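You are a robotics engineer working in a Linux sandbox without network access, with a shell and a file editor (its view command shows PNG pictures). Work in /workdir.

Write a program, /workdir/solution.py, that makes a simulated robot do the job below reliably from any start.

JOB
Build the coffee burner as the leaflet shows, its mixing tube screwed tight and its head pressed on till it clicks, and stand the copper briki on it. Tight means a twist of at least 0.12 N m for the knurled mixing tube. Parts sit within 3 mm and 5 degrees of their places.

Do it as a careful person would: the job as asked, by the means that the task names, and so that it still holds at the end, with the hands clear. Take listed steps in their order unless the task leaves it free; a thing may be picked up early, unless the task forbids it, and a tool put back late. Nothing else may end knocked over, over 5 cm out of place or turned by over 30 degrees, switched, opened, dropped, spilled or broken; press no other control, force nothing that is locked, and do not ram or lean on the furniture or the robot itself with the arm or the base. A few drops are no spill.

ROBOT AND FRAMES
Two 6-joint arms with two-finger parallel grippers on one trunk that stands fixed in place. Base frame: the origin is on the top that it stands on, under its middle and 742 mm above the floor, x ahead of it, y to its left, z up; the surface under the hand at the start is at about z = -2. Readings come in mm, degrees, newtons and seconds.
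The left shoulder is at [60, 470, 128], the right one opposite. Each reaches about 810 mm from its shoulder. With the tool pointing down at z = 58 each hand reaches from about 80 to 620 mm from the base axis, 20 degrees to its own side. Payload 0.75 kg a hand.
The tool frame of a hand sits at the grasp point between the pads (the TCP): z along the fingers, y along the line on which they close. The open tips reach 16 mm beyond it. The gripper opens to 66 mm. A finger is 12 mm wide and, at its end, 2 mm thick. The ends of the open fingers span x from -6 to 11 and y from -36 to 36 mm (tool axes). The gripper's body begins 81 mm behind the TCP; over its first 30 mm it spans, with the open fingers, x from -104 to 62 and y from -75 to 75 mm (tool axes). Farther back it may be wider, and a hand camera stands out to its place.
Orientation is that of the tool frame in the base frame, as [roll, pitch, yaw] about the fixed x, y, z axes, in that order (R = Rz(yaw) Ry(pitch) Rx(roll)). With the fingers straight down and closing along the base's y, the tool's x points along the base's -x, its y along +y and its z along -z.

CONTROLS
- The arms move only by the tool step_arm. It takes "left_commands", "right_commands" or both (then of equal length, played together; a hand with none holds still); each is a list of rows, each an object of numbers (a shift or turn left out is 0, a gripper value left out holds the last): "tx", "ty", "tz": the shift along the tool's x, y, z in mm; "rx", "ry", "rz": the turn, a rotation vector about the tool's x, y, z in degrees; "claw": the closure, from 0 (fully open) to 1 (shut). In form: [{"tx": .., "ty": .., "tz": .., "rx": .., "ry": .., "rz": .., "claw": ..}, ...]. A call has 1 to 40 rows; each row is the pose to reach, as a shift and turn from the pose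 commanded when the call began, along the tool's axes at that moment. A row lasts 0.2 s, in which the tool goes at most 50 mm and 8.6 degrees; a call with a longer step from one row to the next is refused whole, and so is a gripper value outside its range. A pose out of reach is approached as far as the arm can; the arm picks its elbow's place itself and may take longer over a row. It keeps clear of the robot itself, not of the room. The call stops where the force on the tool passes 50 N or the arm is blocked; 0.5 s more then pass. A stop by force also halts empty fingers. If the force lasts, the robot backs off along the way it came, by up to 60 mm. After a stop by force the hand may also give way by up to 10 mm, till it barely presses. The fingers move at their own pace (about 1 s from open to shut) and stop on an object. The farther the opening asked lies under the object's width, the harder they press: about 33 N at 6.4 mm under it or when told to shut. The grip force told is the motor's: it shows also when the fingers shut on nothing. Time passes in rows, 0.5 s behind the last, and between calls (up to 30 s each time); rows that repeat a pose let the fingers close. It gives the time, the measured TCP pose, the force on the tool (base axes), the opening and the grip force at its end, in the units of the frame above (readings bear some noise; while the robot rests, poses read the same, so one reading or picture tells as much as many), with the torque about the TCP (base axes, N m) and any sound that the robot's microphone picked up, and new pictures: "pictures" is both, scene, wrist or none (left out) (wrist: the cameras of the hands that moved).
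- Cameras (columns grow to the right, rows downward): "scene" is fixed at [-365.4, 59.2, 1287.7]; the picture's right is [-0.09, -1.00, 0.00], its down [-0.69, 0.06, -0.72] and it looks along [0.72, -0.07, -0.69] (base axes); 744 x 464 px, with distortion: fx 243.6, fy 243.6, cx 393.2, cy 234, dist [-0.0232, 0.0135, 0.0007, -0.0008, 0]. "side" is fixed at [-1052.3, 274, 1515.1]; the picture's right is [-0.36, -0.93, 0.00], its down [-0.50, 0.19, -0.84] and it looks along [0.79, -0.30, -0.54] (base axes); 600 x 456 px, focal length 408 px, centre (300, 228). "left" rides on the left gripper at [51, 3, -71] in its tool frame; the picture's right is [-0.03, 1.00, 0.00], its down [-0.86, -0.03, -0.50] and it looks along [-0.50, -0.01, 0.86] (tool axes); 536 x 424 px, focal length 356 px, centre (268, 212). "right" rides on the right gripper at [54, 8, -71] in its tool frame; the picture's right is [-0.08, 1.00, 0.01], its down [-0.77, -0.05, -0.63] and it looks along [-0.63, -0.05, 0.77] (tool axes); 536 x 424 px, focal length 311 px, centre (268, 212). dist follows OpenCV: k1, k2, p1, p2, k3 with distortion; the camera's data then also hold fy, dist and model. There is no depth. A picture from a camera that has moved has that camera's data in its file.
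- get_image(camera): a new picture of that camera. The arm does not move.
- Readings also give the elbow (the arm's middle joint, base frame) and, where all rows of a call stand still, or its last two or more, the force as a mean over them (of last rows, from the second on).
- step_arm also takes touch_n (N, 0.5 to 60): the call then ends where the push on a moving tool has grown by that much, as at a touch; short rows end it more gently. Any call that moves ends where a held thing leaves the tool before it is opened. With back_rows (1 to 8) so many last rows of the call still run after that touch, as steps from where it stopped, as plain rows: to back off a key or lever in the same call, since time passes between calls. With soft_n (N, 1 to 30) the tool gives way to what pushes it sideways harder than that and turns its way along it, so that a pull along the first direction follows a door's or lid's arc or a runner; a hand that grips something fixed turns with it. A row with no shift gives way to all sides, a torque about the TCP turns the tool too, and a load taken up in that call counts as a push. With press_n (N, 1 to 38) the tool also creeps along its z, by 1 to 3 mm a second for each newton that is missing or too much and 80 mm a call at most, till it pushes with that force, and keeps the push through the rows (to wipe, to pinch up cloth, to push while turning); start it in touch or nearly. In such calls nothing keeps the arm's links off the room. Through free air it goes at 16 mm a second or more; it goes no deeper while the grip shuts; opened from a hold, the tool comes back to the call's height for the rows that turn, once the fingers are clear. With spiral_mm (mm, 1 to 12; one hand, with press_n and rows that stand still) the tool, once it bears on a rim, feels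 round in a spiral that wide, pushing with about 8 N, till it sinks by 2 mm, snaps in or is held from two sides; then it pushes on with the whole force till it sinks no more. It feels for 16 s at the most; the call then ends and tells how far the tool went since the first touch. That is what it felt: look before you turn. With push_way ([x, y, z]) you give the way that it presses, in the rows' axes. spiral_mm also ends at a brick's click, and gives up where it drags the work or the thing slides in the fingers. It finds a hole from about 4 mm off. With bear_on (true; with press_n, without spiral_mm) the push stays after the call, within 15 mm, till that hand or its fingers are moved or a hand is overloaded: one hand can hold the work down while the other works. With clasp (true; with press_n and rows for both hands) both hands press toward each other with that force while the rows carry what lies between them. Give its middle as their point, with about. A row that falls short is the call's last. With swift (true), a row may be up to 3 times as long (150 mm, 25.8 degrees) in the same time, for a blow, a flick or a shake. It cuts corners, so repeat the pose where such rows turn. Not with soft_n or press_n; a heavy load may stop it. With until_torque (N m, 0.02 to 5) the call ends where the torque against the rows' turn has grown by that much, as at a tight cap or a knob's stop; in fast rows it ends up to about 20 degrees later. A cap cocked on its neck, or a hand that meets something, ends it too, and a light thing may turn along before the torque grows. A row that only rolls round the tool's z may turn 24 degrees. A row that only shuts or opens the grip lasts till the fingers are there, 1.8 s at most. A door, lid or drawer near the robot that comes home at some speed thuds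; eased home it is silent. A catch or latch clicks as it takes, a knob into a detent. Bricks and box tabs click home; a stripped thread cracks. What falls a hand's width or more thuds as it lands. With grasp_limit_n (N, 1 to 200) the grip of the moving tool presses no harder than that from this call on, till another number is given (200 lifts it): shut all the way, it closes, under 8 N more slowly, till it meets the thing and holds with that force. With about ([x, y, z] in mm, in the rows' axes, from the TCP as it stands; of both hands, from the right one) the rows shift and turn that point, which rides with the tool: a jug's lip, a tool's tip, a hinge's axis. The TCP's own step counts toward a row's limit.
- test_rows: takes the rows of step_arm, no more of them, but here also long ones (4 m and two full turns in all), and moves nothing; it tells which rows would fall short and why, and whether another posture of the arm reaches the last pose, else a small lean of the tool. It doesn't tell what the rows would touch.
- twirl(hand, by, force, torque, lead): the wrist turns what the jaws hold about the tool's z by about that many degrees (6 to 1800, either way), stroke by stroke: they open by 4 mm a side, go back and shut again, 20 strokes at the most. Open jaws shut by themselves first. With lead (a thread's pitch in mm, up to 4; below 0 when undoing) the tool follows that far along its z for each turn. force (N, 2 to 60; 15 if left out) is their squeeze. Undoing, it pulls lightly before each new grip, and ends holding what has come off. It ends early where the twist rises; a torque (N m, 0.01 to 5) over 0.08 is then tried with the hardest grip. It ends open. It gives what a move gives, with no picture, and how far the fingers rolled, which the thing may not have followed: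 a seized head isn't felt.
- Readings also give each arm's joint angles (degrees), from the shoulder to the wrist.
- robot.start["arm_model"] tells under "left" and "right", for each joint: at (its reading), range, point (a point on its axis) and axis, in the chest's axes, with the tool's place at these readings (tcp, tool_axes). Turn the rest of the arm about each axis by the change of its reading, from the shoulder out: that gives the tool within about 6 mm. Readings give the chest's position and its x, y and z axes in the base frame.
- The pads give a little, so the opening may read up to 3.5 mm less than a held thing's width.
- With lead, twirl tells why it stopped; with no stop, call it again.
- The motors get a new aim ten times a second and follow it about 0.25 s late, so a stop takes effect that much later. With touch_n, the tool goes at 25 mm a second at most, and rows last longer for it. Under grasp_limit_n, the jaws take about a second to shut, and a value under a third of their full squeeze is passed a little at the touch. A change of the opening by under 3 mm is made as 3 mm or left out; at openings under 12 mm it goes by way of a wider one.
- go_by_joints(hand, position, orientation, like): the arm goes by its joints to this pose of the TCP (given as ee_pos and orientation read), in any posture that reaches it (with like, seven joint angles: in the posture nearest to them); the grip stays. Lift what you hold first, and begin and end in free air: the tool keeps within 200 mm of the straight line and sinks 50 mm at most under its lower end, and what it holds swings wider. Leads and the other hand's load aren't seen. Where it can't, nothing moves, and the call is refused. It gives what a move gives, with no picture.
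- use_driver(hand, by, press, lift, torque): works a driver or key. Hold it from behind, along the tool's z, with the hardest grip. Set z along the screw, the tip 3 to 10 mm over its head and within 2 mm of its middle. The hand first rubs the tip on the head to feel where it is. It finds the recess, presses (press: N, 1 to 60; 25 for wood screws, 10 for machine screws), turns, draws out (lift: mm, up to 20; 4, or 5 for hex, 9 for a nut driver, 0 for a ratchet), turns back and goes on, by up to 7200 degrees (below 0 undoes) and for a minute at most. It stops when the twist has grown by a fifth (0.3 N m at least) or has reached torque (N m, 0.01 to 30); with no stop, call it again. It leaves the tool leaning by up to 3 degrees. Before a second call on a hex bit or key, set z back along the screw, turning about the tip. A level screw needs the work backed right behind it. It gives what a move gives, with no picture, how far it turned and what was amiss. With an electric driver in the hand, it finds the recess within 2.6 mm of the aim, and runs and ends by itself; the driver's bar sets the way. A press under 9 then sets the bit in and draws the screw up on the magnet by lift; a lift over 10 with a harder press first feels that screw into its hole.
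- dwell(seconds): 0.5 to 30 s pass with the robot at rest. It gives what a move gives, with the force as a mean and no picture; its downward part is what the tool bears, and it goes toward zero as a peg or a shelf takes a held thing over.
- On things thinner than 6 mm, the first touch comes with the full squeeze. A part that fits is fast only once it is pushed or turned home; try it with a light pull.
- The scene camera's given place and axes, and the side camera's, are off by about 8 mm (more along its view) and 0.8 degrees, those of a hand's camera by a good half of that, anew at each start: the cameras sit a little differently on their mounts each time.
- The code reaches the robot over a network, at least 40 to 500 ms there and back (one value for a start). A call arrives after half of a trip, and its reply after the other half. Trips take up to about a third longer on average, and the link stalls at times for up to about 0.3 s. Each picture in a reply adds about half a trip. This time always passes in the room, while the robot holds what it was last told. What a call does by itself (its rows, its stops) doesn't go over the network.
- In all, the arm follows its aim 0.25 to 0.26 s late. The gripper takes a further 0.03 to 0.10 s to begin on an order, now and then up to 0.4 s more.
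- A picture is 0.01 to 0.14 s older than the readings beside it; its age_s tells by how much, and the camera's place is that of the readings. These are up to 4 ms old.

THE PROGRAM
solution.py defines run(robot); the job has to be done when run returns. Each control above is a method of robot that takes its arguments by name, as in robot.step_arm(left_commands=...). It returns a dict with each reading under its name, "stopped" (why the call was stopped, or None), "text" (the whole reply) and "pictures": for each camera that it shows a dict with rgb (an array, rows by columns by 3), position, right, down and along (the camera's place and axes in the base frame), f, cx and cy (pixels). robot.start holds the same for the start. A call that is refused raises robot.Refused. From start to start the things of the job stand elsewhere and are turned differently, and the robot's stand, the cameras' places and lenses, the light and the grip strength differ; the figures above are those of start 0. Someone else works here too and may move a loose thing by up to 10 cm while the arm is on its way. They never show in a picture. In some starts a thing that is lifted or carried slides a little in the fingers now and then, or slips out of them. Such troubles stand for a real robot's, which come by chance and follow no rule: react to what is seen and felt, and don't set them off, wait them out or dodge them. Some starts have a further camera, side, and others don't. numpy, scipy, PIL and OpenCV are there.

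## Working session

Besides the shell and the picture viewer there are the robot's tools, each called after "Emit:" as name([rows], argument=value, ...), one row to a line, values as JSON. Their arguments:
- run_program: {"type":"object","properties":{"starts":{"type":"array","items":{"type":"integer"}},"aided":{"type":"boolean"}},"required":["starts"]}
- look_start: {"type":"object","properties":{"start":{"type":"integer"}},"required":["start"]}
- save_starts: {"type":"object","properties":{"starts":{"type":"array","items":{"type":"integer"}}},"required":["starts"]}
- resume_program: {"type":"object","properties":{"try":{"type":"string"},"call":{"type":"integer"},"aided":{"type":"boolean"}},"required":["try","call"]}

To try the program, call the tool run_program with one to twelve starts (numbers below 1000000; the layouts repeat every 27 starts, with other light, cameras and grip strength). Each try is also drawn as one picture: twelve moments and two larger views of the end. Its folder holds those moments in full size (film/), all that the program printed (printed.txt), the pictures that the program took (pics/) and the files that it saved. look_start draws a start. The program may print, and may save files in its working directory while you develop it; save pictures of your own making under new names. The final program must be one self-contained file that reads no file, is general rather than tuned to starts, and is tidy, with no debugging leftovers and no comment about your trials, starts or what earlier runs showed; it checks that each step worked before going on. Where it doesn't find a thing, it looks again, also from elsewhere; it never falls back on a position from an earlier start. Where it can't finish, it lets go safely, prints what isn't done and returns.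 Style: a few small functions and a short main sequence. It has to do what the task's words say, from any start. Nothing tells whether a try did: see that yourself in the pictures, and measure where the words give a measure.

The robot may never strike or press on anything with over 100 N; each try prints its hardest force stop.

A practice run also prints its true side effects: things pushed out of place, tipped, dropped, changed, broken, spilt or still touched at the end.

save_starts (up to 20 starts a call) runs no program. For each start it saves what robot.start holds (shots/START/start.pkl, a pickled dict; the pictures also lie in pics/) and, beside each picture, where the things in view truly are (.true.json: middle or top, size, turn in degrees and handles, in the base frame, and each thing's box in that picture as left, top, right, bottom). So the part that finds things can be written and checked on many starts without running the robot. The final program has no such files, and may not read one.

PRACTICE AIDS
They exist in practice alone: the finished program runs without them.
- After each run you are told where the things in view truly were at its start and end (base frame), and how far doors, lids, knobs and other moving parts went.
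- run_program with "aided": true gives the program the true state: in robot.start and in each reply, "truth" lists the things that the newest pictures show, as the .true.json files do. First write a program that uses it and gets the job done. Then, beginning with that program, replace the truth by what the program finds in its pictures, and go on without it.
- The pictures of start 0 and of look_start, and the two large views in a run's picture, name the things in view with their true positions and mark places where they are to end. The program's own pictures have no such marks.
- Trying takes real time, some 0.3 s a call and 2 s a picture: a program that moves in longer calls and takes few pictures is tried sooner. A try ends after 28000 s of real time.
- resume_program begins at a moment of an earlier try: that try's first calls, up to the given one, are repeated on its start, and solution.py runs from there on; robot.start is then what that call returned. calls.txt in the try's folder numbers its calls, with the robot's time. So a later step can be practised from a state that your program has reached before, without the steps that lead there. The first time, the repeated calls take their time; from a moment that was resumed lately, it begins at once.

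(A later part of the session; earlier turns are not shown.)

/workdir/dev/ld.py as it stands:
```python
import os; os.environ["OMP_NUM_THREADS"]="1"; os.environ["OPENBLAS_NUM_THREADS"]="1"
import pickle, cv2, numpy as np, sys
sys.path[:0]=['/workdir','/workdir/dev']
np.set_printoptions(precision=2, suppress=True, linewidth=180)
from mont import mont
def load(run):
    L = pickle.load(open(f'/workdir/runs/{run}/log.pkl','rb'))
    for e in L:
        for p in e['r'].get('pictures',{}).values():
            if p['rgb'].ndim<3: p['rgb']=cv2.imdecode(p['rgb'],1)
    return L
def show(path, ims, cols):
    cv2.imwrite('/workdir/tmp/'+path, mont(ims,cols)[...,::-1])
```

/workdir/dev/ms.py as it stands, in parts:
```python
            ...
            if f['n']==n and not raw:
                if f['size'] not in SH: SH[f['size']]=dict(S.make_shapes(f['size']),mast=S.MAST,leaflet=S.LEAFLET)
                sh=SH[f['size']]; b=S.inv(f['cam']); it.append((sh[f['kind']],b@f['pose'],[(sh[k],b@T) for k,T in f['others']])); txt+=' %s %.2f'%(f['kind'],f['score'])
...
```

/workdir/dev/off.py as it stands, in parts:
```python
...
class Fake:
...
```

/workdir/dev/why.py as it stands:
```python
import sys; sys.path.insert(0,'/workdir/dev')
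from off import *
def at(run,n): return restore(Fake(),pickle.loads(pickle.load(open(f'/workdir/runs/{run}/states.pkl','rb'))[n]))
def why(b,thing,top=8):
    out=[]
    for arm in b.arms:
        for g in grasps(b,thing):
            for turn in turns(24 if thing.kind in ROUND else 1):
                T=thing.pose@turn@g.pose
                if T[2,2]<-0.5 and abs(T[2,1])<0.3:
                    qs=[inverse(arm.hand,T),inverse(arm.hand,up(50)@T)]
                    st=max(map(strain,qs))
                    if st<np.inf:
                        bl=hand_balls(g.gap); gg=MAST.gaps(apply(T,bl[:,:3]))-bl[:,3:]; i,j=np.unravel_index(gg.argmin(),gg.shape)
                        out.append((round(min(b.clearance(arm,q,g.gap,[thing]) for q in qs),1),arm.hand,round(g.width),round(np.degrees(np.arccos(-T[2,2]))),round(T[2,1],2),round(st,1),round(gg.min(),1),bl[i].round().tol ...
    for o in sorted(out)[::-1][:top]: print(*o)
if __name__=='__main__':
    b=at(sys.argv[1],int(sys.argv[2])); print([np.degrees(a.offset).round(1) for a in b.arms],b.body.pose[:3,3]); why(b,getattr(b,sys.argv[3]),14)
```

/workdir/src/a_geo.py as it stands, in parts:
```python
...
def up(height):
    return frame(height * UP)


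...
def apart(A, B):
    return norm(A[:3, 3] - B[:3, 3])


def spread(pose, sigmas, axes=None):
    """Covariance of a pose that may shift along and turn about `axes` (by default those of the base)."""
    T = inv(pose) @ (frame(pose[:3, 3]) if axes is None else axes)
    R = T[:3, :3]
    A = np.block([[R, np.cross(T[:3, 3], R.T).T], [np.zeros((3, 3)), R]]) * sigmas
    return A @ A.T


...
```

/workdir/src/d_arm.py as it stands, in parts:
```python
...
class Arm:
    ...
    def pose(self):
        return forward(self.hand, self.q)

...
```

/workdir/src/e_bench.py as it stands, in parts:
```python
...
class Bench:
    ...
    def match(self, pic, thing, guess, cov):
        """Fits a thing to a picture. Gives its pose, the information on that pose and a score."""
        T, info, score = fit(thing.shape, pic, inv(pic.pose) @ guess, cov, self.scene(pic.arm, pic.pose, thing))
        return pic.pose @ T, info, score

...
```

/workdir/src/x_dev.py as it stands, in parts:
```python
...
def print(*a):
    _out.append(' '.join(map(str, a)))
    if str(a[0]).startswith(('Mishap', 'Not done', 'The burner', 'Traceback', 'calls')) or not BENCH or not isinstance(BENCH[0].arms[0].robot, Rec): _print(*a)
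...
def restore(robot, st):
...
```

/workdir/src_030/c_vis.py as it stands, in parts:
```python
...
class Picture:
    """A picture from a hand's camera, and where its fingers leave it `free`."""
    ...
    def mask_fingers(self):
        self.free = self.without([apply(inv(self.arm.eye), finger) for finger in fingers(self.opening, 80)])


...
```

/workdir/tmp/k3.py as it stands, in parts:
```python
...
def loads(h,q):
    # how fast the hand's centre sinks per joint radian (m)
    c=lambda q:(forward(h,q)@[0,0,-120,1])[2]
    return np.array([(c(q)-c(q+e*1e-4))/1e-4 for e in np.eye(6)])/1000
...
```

View /workdir/tmp/a.png

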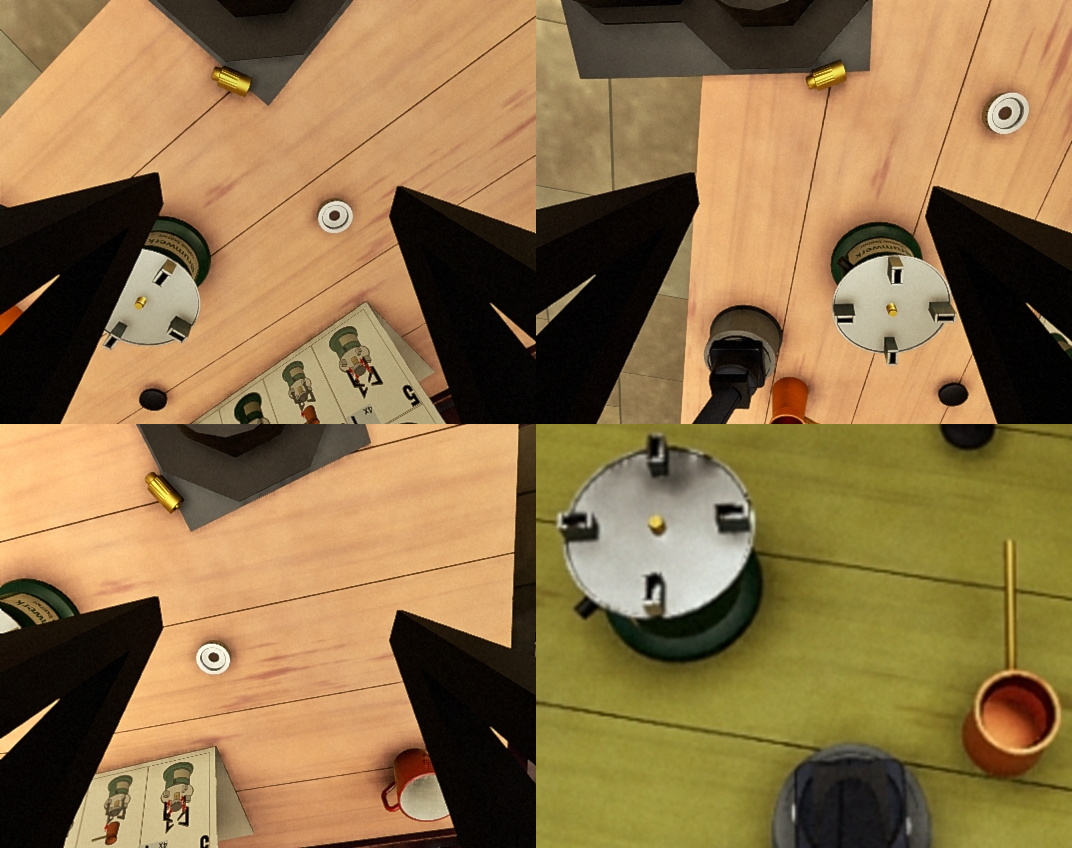

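```bash
cd /workdir && sed -i 's/mast=S.MAST,/mast=S.MAST,pedestal=S.PEDESTAL,/' dev/ms.py && python dev/ms.py 032_214:677,679,723,588,447 032_216:554,556,558,601; cat tmp/mc.txt
```

```text
0 [ 139. -139.] l49(4) [0, 31] r12(1) r0(1) | r12(2) r12(2) r12(4)* r25(4)* | r12(1) 5s
1 [192. -21.] l49(4) [31, 31] l0(1) l0(1) | r0(1) r12(2) r12(2) r0(2) | r12(1) 6s
2 [154.  96.] l90(8)l49(4) [31, 0] l12(2) l0(1) | l12(4)* r25(2) r25(2) r12(3) | r25(3) 20s
3 [221.  15.] l110(9)l49(4) [31, 31] l12(1) l12(1) | r12(2) r12(1) r12(1) r0(1) | r41(5) 21s
4 [287.  12.] l90(7)l49(4) [31, 31] l41(3) l12(1) | r25(2) r25(2) r12(2) r0(2) | r25(2) 24s
5 [214. -96.] l49(5) [0, 31] l25(1) r0(2) | r12(2) r0(3) r0(3) r12(4) | r12(1) 9s
6 [93. 86.] r41(6) [31, 31] l12(1) l41(4) | r12(3) r25(5)* r12(4) r12(5) | r25(2) 8s
7 [193. 166.] l90(8)l41(4) [31, 0] l0(1) l25(2) | l25(4)* l25(4)* l25(5)* r49(12)* | l12(1) 25s
8 [ 306. -204.] l49(4) [0, 31] r0(1) r12(1) | r0(1) r12(1) r0(1) r0(1) | r12(1) 5s
9 [289.  24.] r41(6)* [31, 31] l12(1) l12(1) | r25(4)* r12(2) r12(2) r0(2) | r25(1) 6s
10 [281.  93.] r49(5) [31, 0] l0(1) l25(2) | r41(6)* r12(4)* r49(22)*l12(3) r49(12)* | l25(1) 9s
11 [258.  66.] l41(6) [31, 0] l0(1) l25(2) | r25(5)* r12(4)* r12(5) r12(3) | r25(2) 6s
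12 [248. -56.] l49(4) [0, 31] l25(2) r0(1) | r0(1) r0(2) r12(3) r12(6) | r12(1) 5s
13 [219. 152.] r49(4) [31, 0] l12(1) l41(4) | r49(8)* r49(7) r41(4) r25(4)* | r41(4) 7s
14 [318. -56.] l110(8)r49(4) [0, 31] r0(1) l25(2) | r0(1) r0(2) r0(2) r12(3) | r12(1) 18s
15 [245. -60.] l49(4) [0, 31] r12(1) l12(2) | r0(1) r12(2) r12(2) r0(2) | r25(2) 5s
16 [254.  97.] l41(7)* [31, 0] l12(1) l0(1) | r25(2) r41(6)* r41(4) r12(4)* | l12(1) 6s
17 [247.   2.] l110(8)l49(4) [31, 31] l41(3) l12(1) | r25(4) r0(3) r12(4) r25(4)* | r12(1) 26s
18 [200.  -7.] l90(7)l49(4) [31, 31] l25(2) l12(1) | r12(2) r0(3)* r0(3)* r12(3)* | r12(1) 24s
19 [221. -28.] r110(8)r49(4) [31, 31] l25(2) l12(1) | r0(1) r12(1) r0(1) r12(2) | r25(3) 27s
20 [155. 185.] l49(4) [31, 0] l41(3) l0(1) | l41(6)* r41(8)l0(2) r49(17)*l0(2) r49(12)* | l12(1) 12s
21 [222.  48.] l49(7)* [31, 31] l25(2) l0(1) | r41(4) r12(3) r0(2) r12(2) | r25(1) 9s
22 [128. -49.] l49(4) [31, 31] l12(1) l12(1) | r0(1) r0(1) r0(2) r12(3)* | r0(1) 7s
23 [ 190. -129.] l49(4) [0, 31] l25(2) l25(2) | r0(1) r0(2) r12(3) r12(4) | r0(1) 5s
24 [118.  89.] l110(8)l49(4) [31, 0] r12(1) l12(1) | r41(9)l0(1) r49(8) r49(7) r25(5)* | l25(1) 26s
25 [203. 147.] FAIL [31, 0] l0(1) l25(2) | l49(6) r41(9)l0(2) r41(14)*l0(2) r41(11)* | l12(1) 9s
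26 [214.  91.] l90(8)l49(4) [31, 0] l12(1) l41(3) | l12(2) l25(2) l25(5)* l25(4)* | r41(3) 23s
27 [ 154. -151.] l49(4) [0, 31] r12(1) r0(1) | r12(2) r12(2) r12(4)* r25(4)* | r12(1) 5s
28 [176.   2.] l49(4) [31, 31] l0(1) l0(1) | r0(1) r12(1) r12(1) r12(2) | r12(1) 6s
29 [220.  65.] l90(10)*l49(4) [31, 0] l12(1) l0(1) | r41(3) r25(2) r12(1) r12(2) | r25(2) 21s
30 [186.  51.] l110(9)l49(3) [31, 31] l12(1) l12(2) | r25(2) r25(2) r12(1) r0(2) | r41(3) 20s
31 [254.  15.] l90(7)l49(3) [31, 31] l41(3) l12(1) | r25(3) r12(2) r12(1) r0(2) | r25(2) 25s
32 [149.  55.] l49(5) [31, 31] l0(1) l12(1) | r25(4) r0(3) r12(3) r12(3) | r25(2) 6s
33 [ 79. 123.] r41(6) [31, 0] l12(1) l41(4) | r12(9)*l0(1) r12(6)* r41(13)*l12(3) r41(7)* | l12(1) 7s
34 [276. 118.] r90(10)*r49(4) [31, 0] l12(1) l25(2) | l25(5)* r41(4) l25(4)* l25(4)* | l0(1) 26s
35 [250. -63.] l49(4) [0, 31] r0(1) l25(2) | r0(1) r12(1) r12(1) r0(1) | r12(1) 7s
36 [278. 113.] r41(6)* [31, 0] l0(1) l12(1) | r41(7)* r25(4)* r49(12)* r49(13)* | l41(4) 7s
37 [217.  31.] r49(4) [31, 31] l0(1) l25(2) | r25(4)* r12(2) r12(2) r0(2) | r12(1) 6s
38 [166.  23.] l41(6) [31, 31] l0(1) l12(2) | r12(2) r12(2) r12(2) r12(2) | r25(2) 6s
39 [ 157. -106.] l49(4) [0, 31] l25(2) r0(1) | r0(1) r12(2) r12(3) r12(6) | r12(1) 5s
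40 [169. 125.] r49(5) [31, 0] FAIL l41(3) | r25(5)l0(1) r25(3) r12(4)* r49(21)* | l25(2) 7s
41 [371. -31.] l110(8)l49(4) [0, 31] r12(1) l25(2) | r12(1) l41(4) r0(2) r12(3) | r25(2) 20s
42 [ 188. -140.] l49(4) [0, 31] r12(1) l25(3) | r0(1) r0(2) r0(4)* r0(4)* | r25(2) 5s
43 [278.  10.] l41(7)* [31, 31] l12(1) r12(1) | r25(4)* r12(1) r12(2) r0(1) | l25(3) 6s
44 [257.  70.] l110(8)l49(4) [31, 0] l41(3) l12(1) | r25(4) r25(5) r25(6)* r12(5) | l41(3) 29s
45 [183.  19.] l90(8)l49(4) [31, 31] l25(2) l12(1) | r12(2) r12(1) r25(2) r12(3)* | r25(4) 21s
46 [217.   6.] r90(8)r49(3) [31, 31] l25(2) l12(1) | r12(1) r0(1) r0(1) r12(3) | r25(7)r12(1) 35s
47 [245. 183.] l49(4) [31, 0] l41(3) l0(1) | l41(7)* r49(9)l0(2) r49(10)l0(2) r49(12)* | l12(1) 9s
48 [168.  45.] l49(7)* [31, 31] l25(2) l0(1) | r12(3) r0(2) r12(2) r12(2) | r25(1) 6s
49 [135. -11.] l49(4) [31, 31] l12(1) l0(1) | r0(1) r12(1) r12(1) r0(1) | r12(1) 6s
50 [ 237. -144.] l49(4) [0, 31] l41(3) l41(3) | r0(1) r12(2) r12(3) r12(4) | r0(0) 5s
51 [194.  21.] l110(8)l49(4) [31, 31] r0(1) l12(1) | r49(8) r41(5) r41(6)* r25(5)* | r12(1) 25s
52 [135.  75.] l90(11)*l49(4) [31, 31] l0(1) r12(1) | r12(4) r12(3) r12(5) r25(7)* | l12(1) 23s
53 [340.  95.] l90(7)l49(3) [31, 0] l12(1) l41(3) | l12(2) r41(4) r25(4)* l25(4)* | r12(4)l12(1) 55s
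```

View /workdir/tmp/a.png

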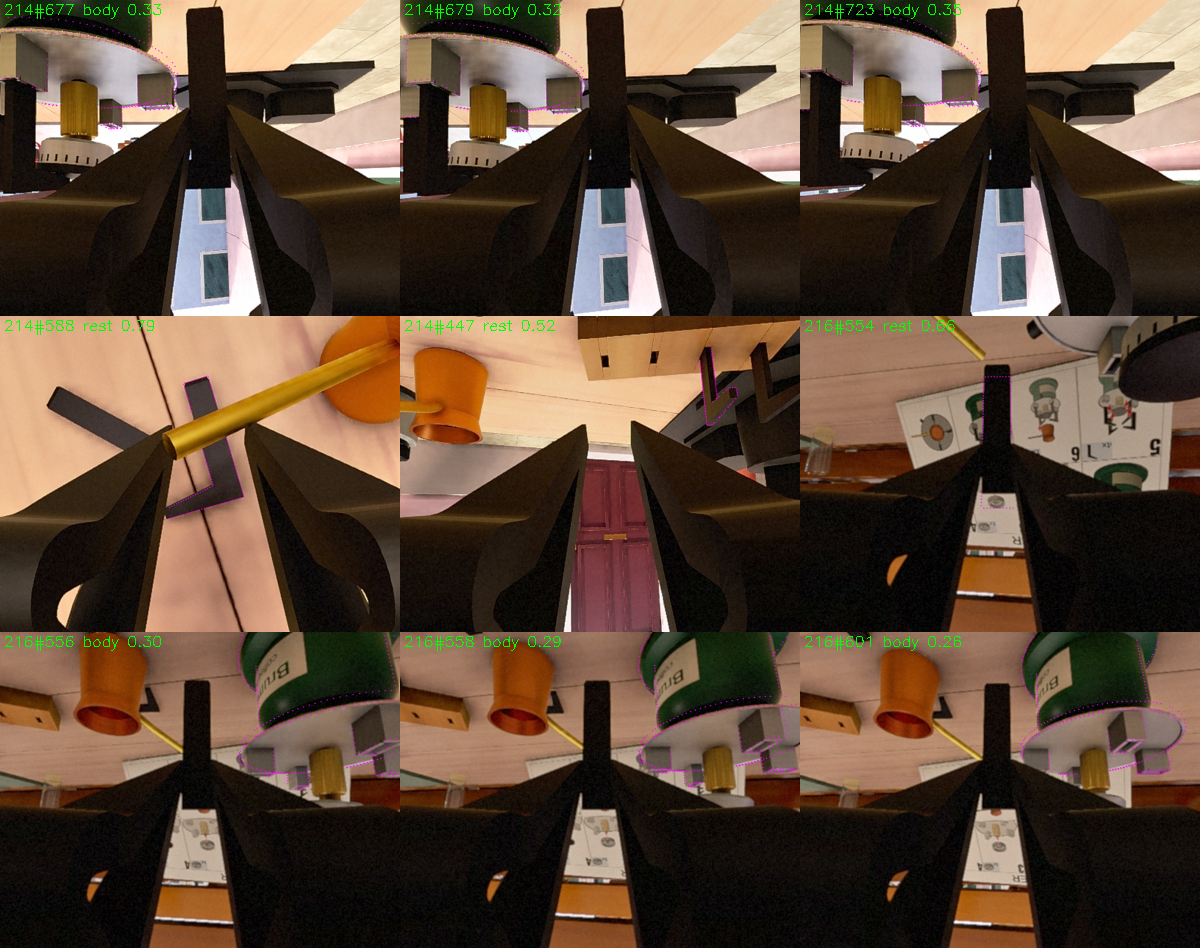

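```bash
cd /workdir && python - <<'E'
import pickle,cv2,numpy as np,glob
L=pickle.load(open('runs/032_start216/log.pkl','rb'))
for e in L[642:]:
    r=e['r']; print(e['n'],e['name'],r.get('left_ee_pos'),r.get('left_force'),r.get('left_joint angles'),r.get('right_ee_pos'))
print(sorted(glob.glob('runs/032_start216/film/*')))
E
```

```text
642 get_image None None None None
643 step_arm [229.2, 463.1, 325.0] [3.8, -0.1, 2.8] [0.2, -27.2, 0.0, 97.7, 2.1, 118.0, 2.0] [272.6, -317.7, 304.9]
644 step_arm [229.2, 463.1, 325.0] [2.5, 0.0, 3.2] [0.2, -27.2, 0.0, 97.7, 2.1, 118.0, 2.0] [220.9, -471.2, 322.7]
645 step_arm [467.0, 300.3, 192.6] [5.6, -1.5, -1.1] [7.4, 9.9, 0.0, 91.6, 37.1, 74.7, 63.6] [220.5, -471.7, 322.8]
646 go_by_joints [466.0, 301.0, 194.5] [0.8, -0.1, -1.8] [7.3, 9.6, 0.0, 91.6, 37.0, 74.9, 63.5] [220.5, -471.7, 322.8]
647 step_arm [226.5, 463.8, 325.3] [4.3, -0.6, 3.7] [0.2, -27.6, 0.0, 97.8, 1.9, 118.3, 1.7] [220.5, -471.7, 322.8]
648 step_arm [226.5, 463.8, 325.3] [3.9, -1.5, 3.2] [0.2, -27.6, 0.0, 97.8, 1.9, 118.3, 1.7] [222.6, -471.6, 321.5]
['runs/032_start216/film/00_0s.png', 'runs/032_start216/film/01_25s.png', 'runs/032_start216/film/02_90s.png', 'runs/032_start216/film/03_122s.png', 'runs/032_start216/film/04_183s.png', 'runs/032_start216/film/05_266s.png', 'runs/032_start216/film/06_368s.png', 'runs/032_start216/film/07_457s.png', 'runs/032_start216/film/08_632s.png', 'runs/032_start216/film/09_784s.png', 'runs/032_start216/film/10_1015s.png', 'runs/032_start216/film/11_1091s.png']
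```

View /workdir/runs/032_start216/film.png

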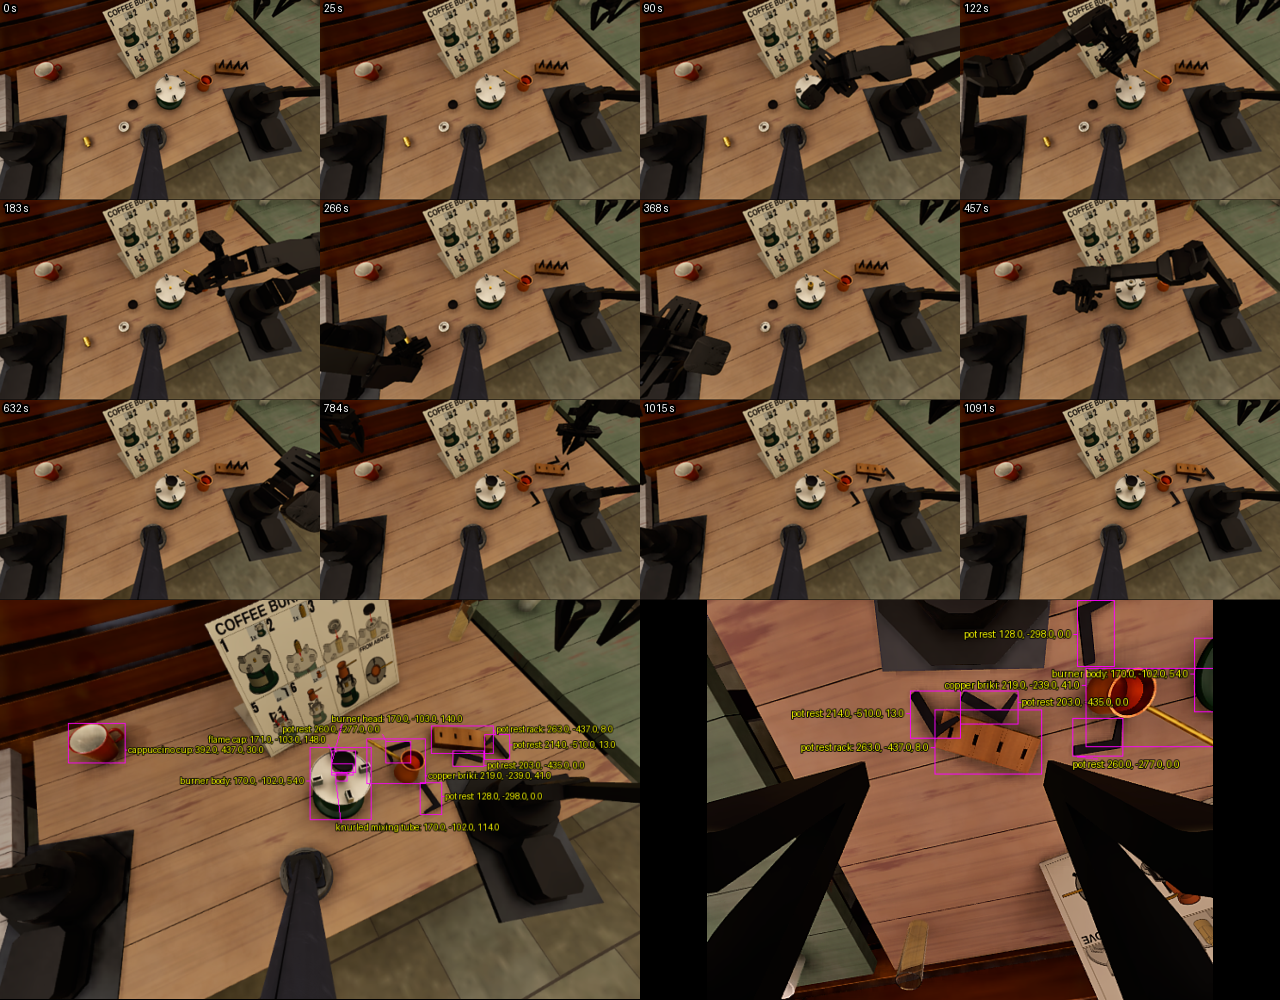

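```bash
cd /workdir && python dev/err.py 032_start216 548 604 | cut -c1-160 | awk 'NR<12 || NR%5==0'; python dev/ms.py 032_216:554,597 032_214:564,675 -c
```

```text
550 rest [-3.8  3.4 -0.9] tilt 90 89.9 z -5.8 [-3.3, -1.6, 14.0] lag [-0.31 -0.09  0.06  0.09  0.61 -0.01]
551 rest [-3.4  2.8 -0.7] tilt 90 90.0 z 40.8 [-0.8, 0.2, -3.8] lag [ 0.08  1.    0.78  0.06 -0.15 -0.39]
552 rest [-1.5  3.1  3.8] tilt 18 19.7 z 140.0 [0.9, -0.2, -2.6] lag [-0.39  0.52  0.8   0.82  0.27 -0.79]
553 rest [-0.8  2.1  8.3] tilt 1 0.7 z 132.3 [0.2, -0.2, 2.3] lag [-0.38  0.4  -0.19  0.82 -0.15 -0.74]
554 rest [-0.6  4.3  6.9] tilt 1 1.5 z 131.1 None lag [-0.38  0.4  -0.19  0.82 -0.15 -0.74]
555 rest [0.3 3.1 7.1] tilt 1 1.3 z 79.2 [-0.4, 0.1, 2.5] lag [ 0.35 -0.15  0.62  0.36 -0.42  0.05]
556 rest [0.3 3.1 7.1] tilt 1 1.3 z 79.2 None lag [ 0.35 -0.15  0.62  0.36 -0.42  0.05]
557 rest [0.5 3.6 7.6] tilt 1 1.0 z 86.7 [1.5, 1.0, -3.8] lag [-0.55  0.83  0.86  0.22 -0.44 -0.77]
558 rest [0.5 3.6 7.6] tilt 1 1.0 z 86.7 None lag [-0.55  0.83  0.86  0.22 -0.44 -0.77]
559 rest [0.8 3.4 7.4] tilt 1 1.0 z 86.5 [-1.5, 1.5, -0.7] lag [-0.01  0.55  0.52  0.3  -0.12  0.1 ]
560 rest [1.  3.9 7.4] tilt 0 0.7 z 121.6 [-0.1, 0.6, -4.4] lag [-0.09  0.83  0.86  0.27 -0.34 -0.13]
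564 rest [ 0.2  5.1 10.7] tilt 54 54.0 z 272.4 None lag [ 0.22  0.51  1.16 -0.21 -0.4   0.1 ]
569 rest [ 0.2  5.1 10.7] tilt 54 54.0 z 272.4 [0.1, 0.3, -3.0] lag [ 0.22  0.51  1.16 -0.21 -0.4   0.1 ]
574 rest [ 0.2  5.1 10.7] tilt 54 54.0 z 272.4 None lag [ 0.22  0.51  1.16 -0.21 -0.4   0.1 ]
579 rest [ 0.2  5.1 10.7] tilt 54 54.0 z 272.4 [0.3, 1.5, -3.9] lag [ 0.22  0.51  1.16 -0.21 -0.4   0.1 ]
584 rest [3.7 2.1 8.2] tilt 55 54.0 z 273.4 [0.0, -3.2, -3.7] lag [-0.6  -0.07  0.89  0.08  0.11 -0.45]
589 rest [2.1 0.3 7.1] tilt 54 53.8 z 243.6 None lag [ 0.1   0.4   0.65  0.03  0.04 -0.11]
594 rest [2.8 4.3 9.2] tilt 54 54.1 z 253.8 [3.3, 3.9, 2.1] lag [ 0.21  1.07  0.01 -0.01  0.01 -0.43]
599 rest [-0.1  2.7  3.4] tilt 1 3.8 z 81.3 None lag [ 0.23  1.08 -0.15  0.65 -0.14 -0.57]
604 rest [0.  2.6 2.8] tilt 1 4.5 z 120.8 [0.1, 0.3, -3.3] lag [-0.01  1.2   0.62  0.37 -0.17 -0.02]
```

View /workdir/tmp/a.png

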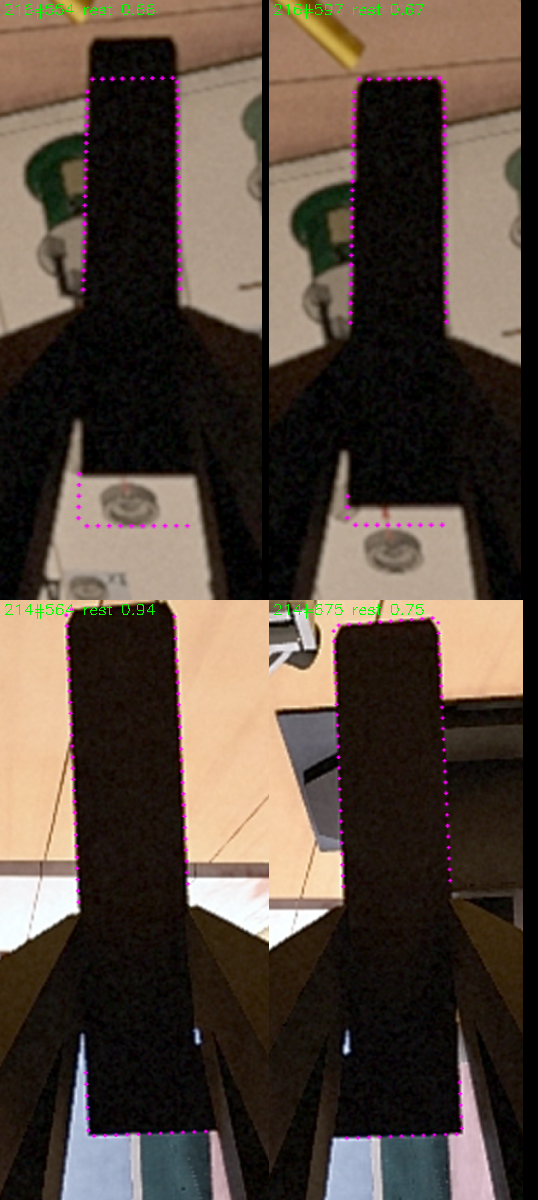

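```bash
cd /workdir && cat dev/off.py && sed -n 1,30p dev/det2.py
```

```text
import sys; sys.path.insert(0,'/workdir/dev')
from ld import *
from solution import *
import solution as S
from builtins import print
class Fake:
    Refused=RuntimeError
    def __init__(s): s.start=pickle.load(open('/workdir/shots/0/start.pkl','rb')); s.fits=[]; s.n=0
def ck(run,n): return restore(Fake(),pickle.load(open(f'/workdir/runs/{run}/ck_{n}.pkl','rb'))[1])
def pics_of(run,bench,lo=0,hi=1e9):
    L=load(run); out=[]
    for i,e in enumerate(L):
        if 'left_ee_pos' in e['r']:
            for a in bench.arms: a.held=None; a.read(e['r'])
        for a in bench.arms:
            n=e.get('n',i)
            if i and a.hand in e['r']['pictures'] and lo<=n<=hi:
                p=Picture(a,e['r']['pictures'][a.hand]); p.mask_fingers(); p.n=n; p.tag=e.get('tag'); p.truth=e['r'].get('truth'); out.append(p)
    return out
def fresh(run):
    f=Fake(); f.start=load(run)[0]['r']; return Bench(f)
"""det2.py glob: offline rerun of the first search"""
import sys,glob,time; sys.path.insert(0,'/workdir/dev')
from det import *
S.print=lambda *a:S._out.append(' '.join(map(str,a))); S.report=lambda *a:0
for run in sorted(sum([glob.glob(f'/workdir/runs/{g}') for g in sys.argv[1:]],[])):
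    run=run.split('/')[-1]; b,P,tr=setup(run); t0=time.time(); S._out.clear(); out=[]
    for t in b.kit: t.lost=False
    try:
        search(b,P[:16],b.body,doubt=18); b.leaflet.pose=next(table_poses(b,P[:16],b.leaflet))[0]
        for rest,y in zip(b.rests,(-54,-18,18,54)): rest.slot=b.size*np.array([0,y,5])
        for t in b.kit: t.lost=t.pose is None and t.slot is None
        b.overview=P[:16]; find_lost(b)
    except Trouble as e: out.append(str(e))
    for t in b.kit[:6]+[b.leaflet]:
        if t.pose is None or tr[t.kind] is None: continue
        m=t.shape.pieces[0].mean(0) if t.kind!='tube' else 20*UP; sc=[l.split()[2] for l in S._out if l.split()[:2]==['search',t.kind]]
        yaw=np.degrees(unframe(t.pose@inv(tr[t.kind]))[5]) if t.kind in('briki','rack','leaflet') else 0
        out.append('%s %s d%.0f'%(t.kind[:2],'/'.join(sc),norm(apply(t.pose,m)-apply(tr[t.kind],m)))+(' y%.0f'%yaw if abs(yaw)>3 else ''))
    print(run[-3:],' | '.join(out),'%.0fs'%(time.time()-t0),flush=True)
```

```bash
cd /workdir && cat > dev/inh.py <<'E'
import sys,glob; sys.path.insert(0,'/workdir/dev')
from why import *
for run in sorted(sum([glob.glob(f'/workdir/runs/{g}') for g in sys.argv[1:]],[])):
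    run=run.split('/')[-1]; L=pickle.load(open(f'/workdir/runs/{run}/log.pkl','rb')); ST=pickle.load(open(f'/workdir/runs/{run}/states.pkl','rb')); out=[]
    for l in open(f'/workdir/runs/{run}/out.txt'):
        if 'in hand' not in l: continue
        n=int(l.split()[0][1:]); b=restore(Fake(),pickle.loads(ST[n-1])); arm=[a for a in b.arms if a.held][0]; t=arm.held
        d=[e for e in L if e['n']==n][0]['r']['pictures'][arm.hand]; pic=Picture(arm,dict(d,rgb=cv2.imdecode(d['rgb'],1))); pic.mask_fingers(); pic.n=n
        f=[b.match(pic,t,t.pose,spread(t.pose,(s,.5,s,.025,.09,.04),arm.pose@up(8))) for s in (2,6)]
        out.append('%s %.2f'%(t.kind[0],f[0][2])+(' [#%d %.2f %s %s]'%(n,f[1][2],(f[0][0]-t.pose)[:3,3].round(1),(f[1][0]-t.pose)[:3,3].round(1)) if f[1][2]>f[0][2]+.03 or apart(f[0][0],t.pose)>2.5 else ''))
    print(run[-3:],*out,flush=True)
E
python dev/inh.py '029*' '030*' '031*' '032*'
```

```text
201 t 0.85 t 0.94 h 0.67 c 0.94 r 0.92 r 0.75 r 0.84 [#664 0.84 [ 0.2 -2.6 -0.2] [ 0.2 -2.6 -0.3]] r 0.77 r 0.80 [#722 0.81 [-0.6  2.7 -2.6] [-0.5  3.1 -3.5]] r 0.83
202 t 0.88 h 0.58 c 0.98 r 0.98 r 0.92 r 0.91 r 0.68 r 0.68 r 0.73 r 0.76 b 0.69 b 0.70
206 t 0.88 [#107 0.91 [0.2 0.2 0.2] [0.4 0.3 0.1]] h 0.73 c 0.97 r 0.94 r 0.91 r 0.70 r 0.91 b 0.60
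207 t 0.91 [#123 0.91 [-2.5 -0.8  0.5] [-2.5 -0.8  0.6]] h 0.66 c 0.89 r 0.88 r 0.81 r 0.90
208 t 0.92 h 0.44 c 0.89 r 0.78 r 0.80 r 0.74 r 0.74 b 0.88 b 0.73
209 t 0.82 h 0.40 [#532 0.44 [-0.9 -0.6  0.3] [-4.3 -3.5 -1.4]] c 0.94
210 t 0.77 h 0.63 c 0.96 r 0.89 r 0.82 r 0.80 r 0.88 b 0.67 b 0.76 b 0.65 b 0.74
211 t 0.83 h 0.70 c 0.75 r 0.92 [#704 0.92 [-2.8  1.4  0. ] [-2.8  1.4 -0.2]]
212 t 0.97 [#107 0.97 [-0.2 -0.  -2.5] [-0.2 -0.  -2.6]] h 0.75 c 0.90 r 0.88 r 0.91 r 0.90 r 0.89 b 0.68 b 0.70 b 0.68 b 0.78
213 t 0.88 t 0.83 h 0.75 [#461 0.76 [ 0.2  1.5 -3.4] [ 0.3  1.7 -3.6]] c 0.96 r 0.79 r 0.87 [#629 0.89 [ 0.4  2.7 -3.2] [ 0.7  3.1 -4.3]]
214
215 t 0.71 t 0.94 h 0.51 c 0.92 r 0.83 [#372 0.82 [-2.3  1.6  1.1] [-2.3  1.7  1. ]] r 0.82
214 t 0.84 t 0.97 h 0.36 c 0.86 r 0.98 r 0.94 r 0.96 r 0.75 r 0.75 r 0.76 r 0.77
216 t 0.84 [#122 0.85 [-1.6  0.4 -1.9] [-1.6  0.4 -1.9]] h 0.64 c 0.69 [#293 0.71 [ 0.1 -0.8 -3.9] [ 0.1 -1.1 -4.1]] r 0.66 [#554 0.92 [ 3.2  0.2 -1.3] [ 3.   0.2 -8.4]] r 0.67 [#597 0.91 [-1.3 -0.1 -4.6] [ 1.9  0.2 -7.3]]
```

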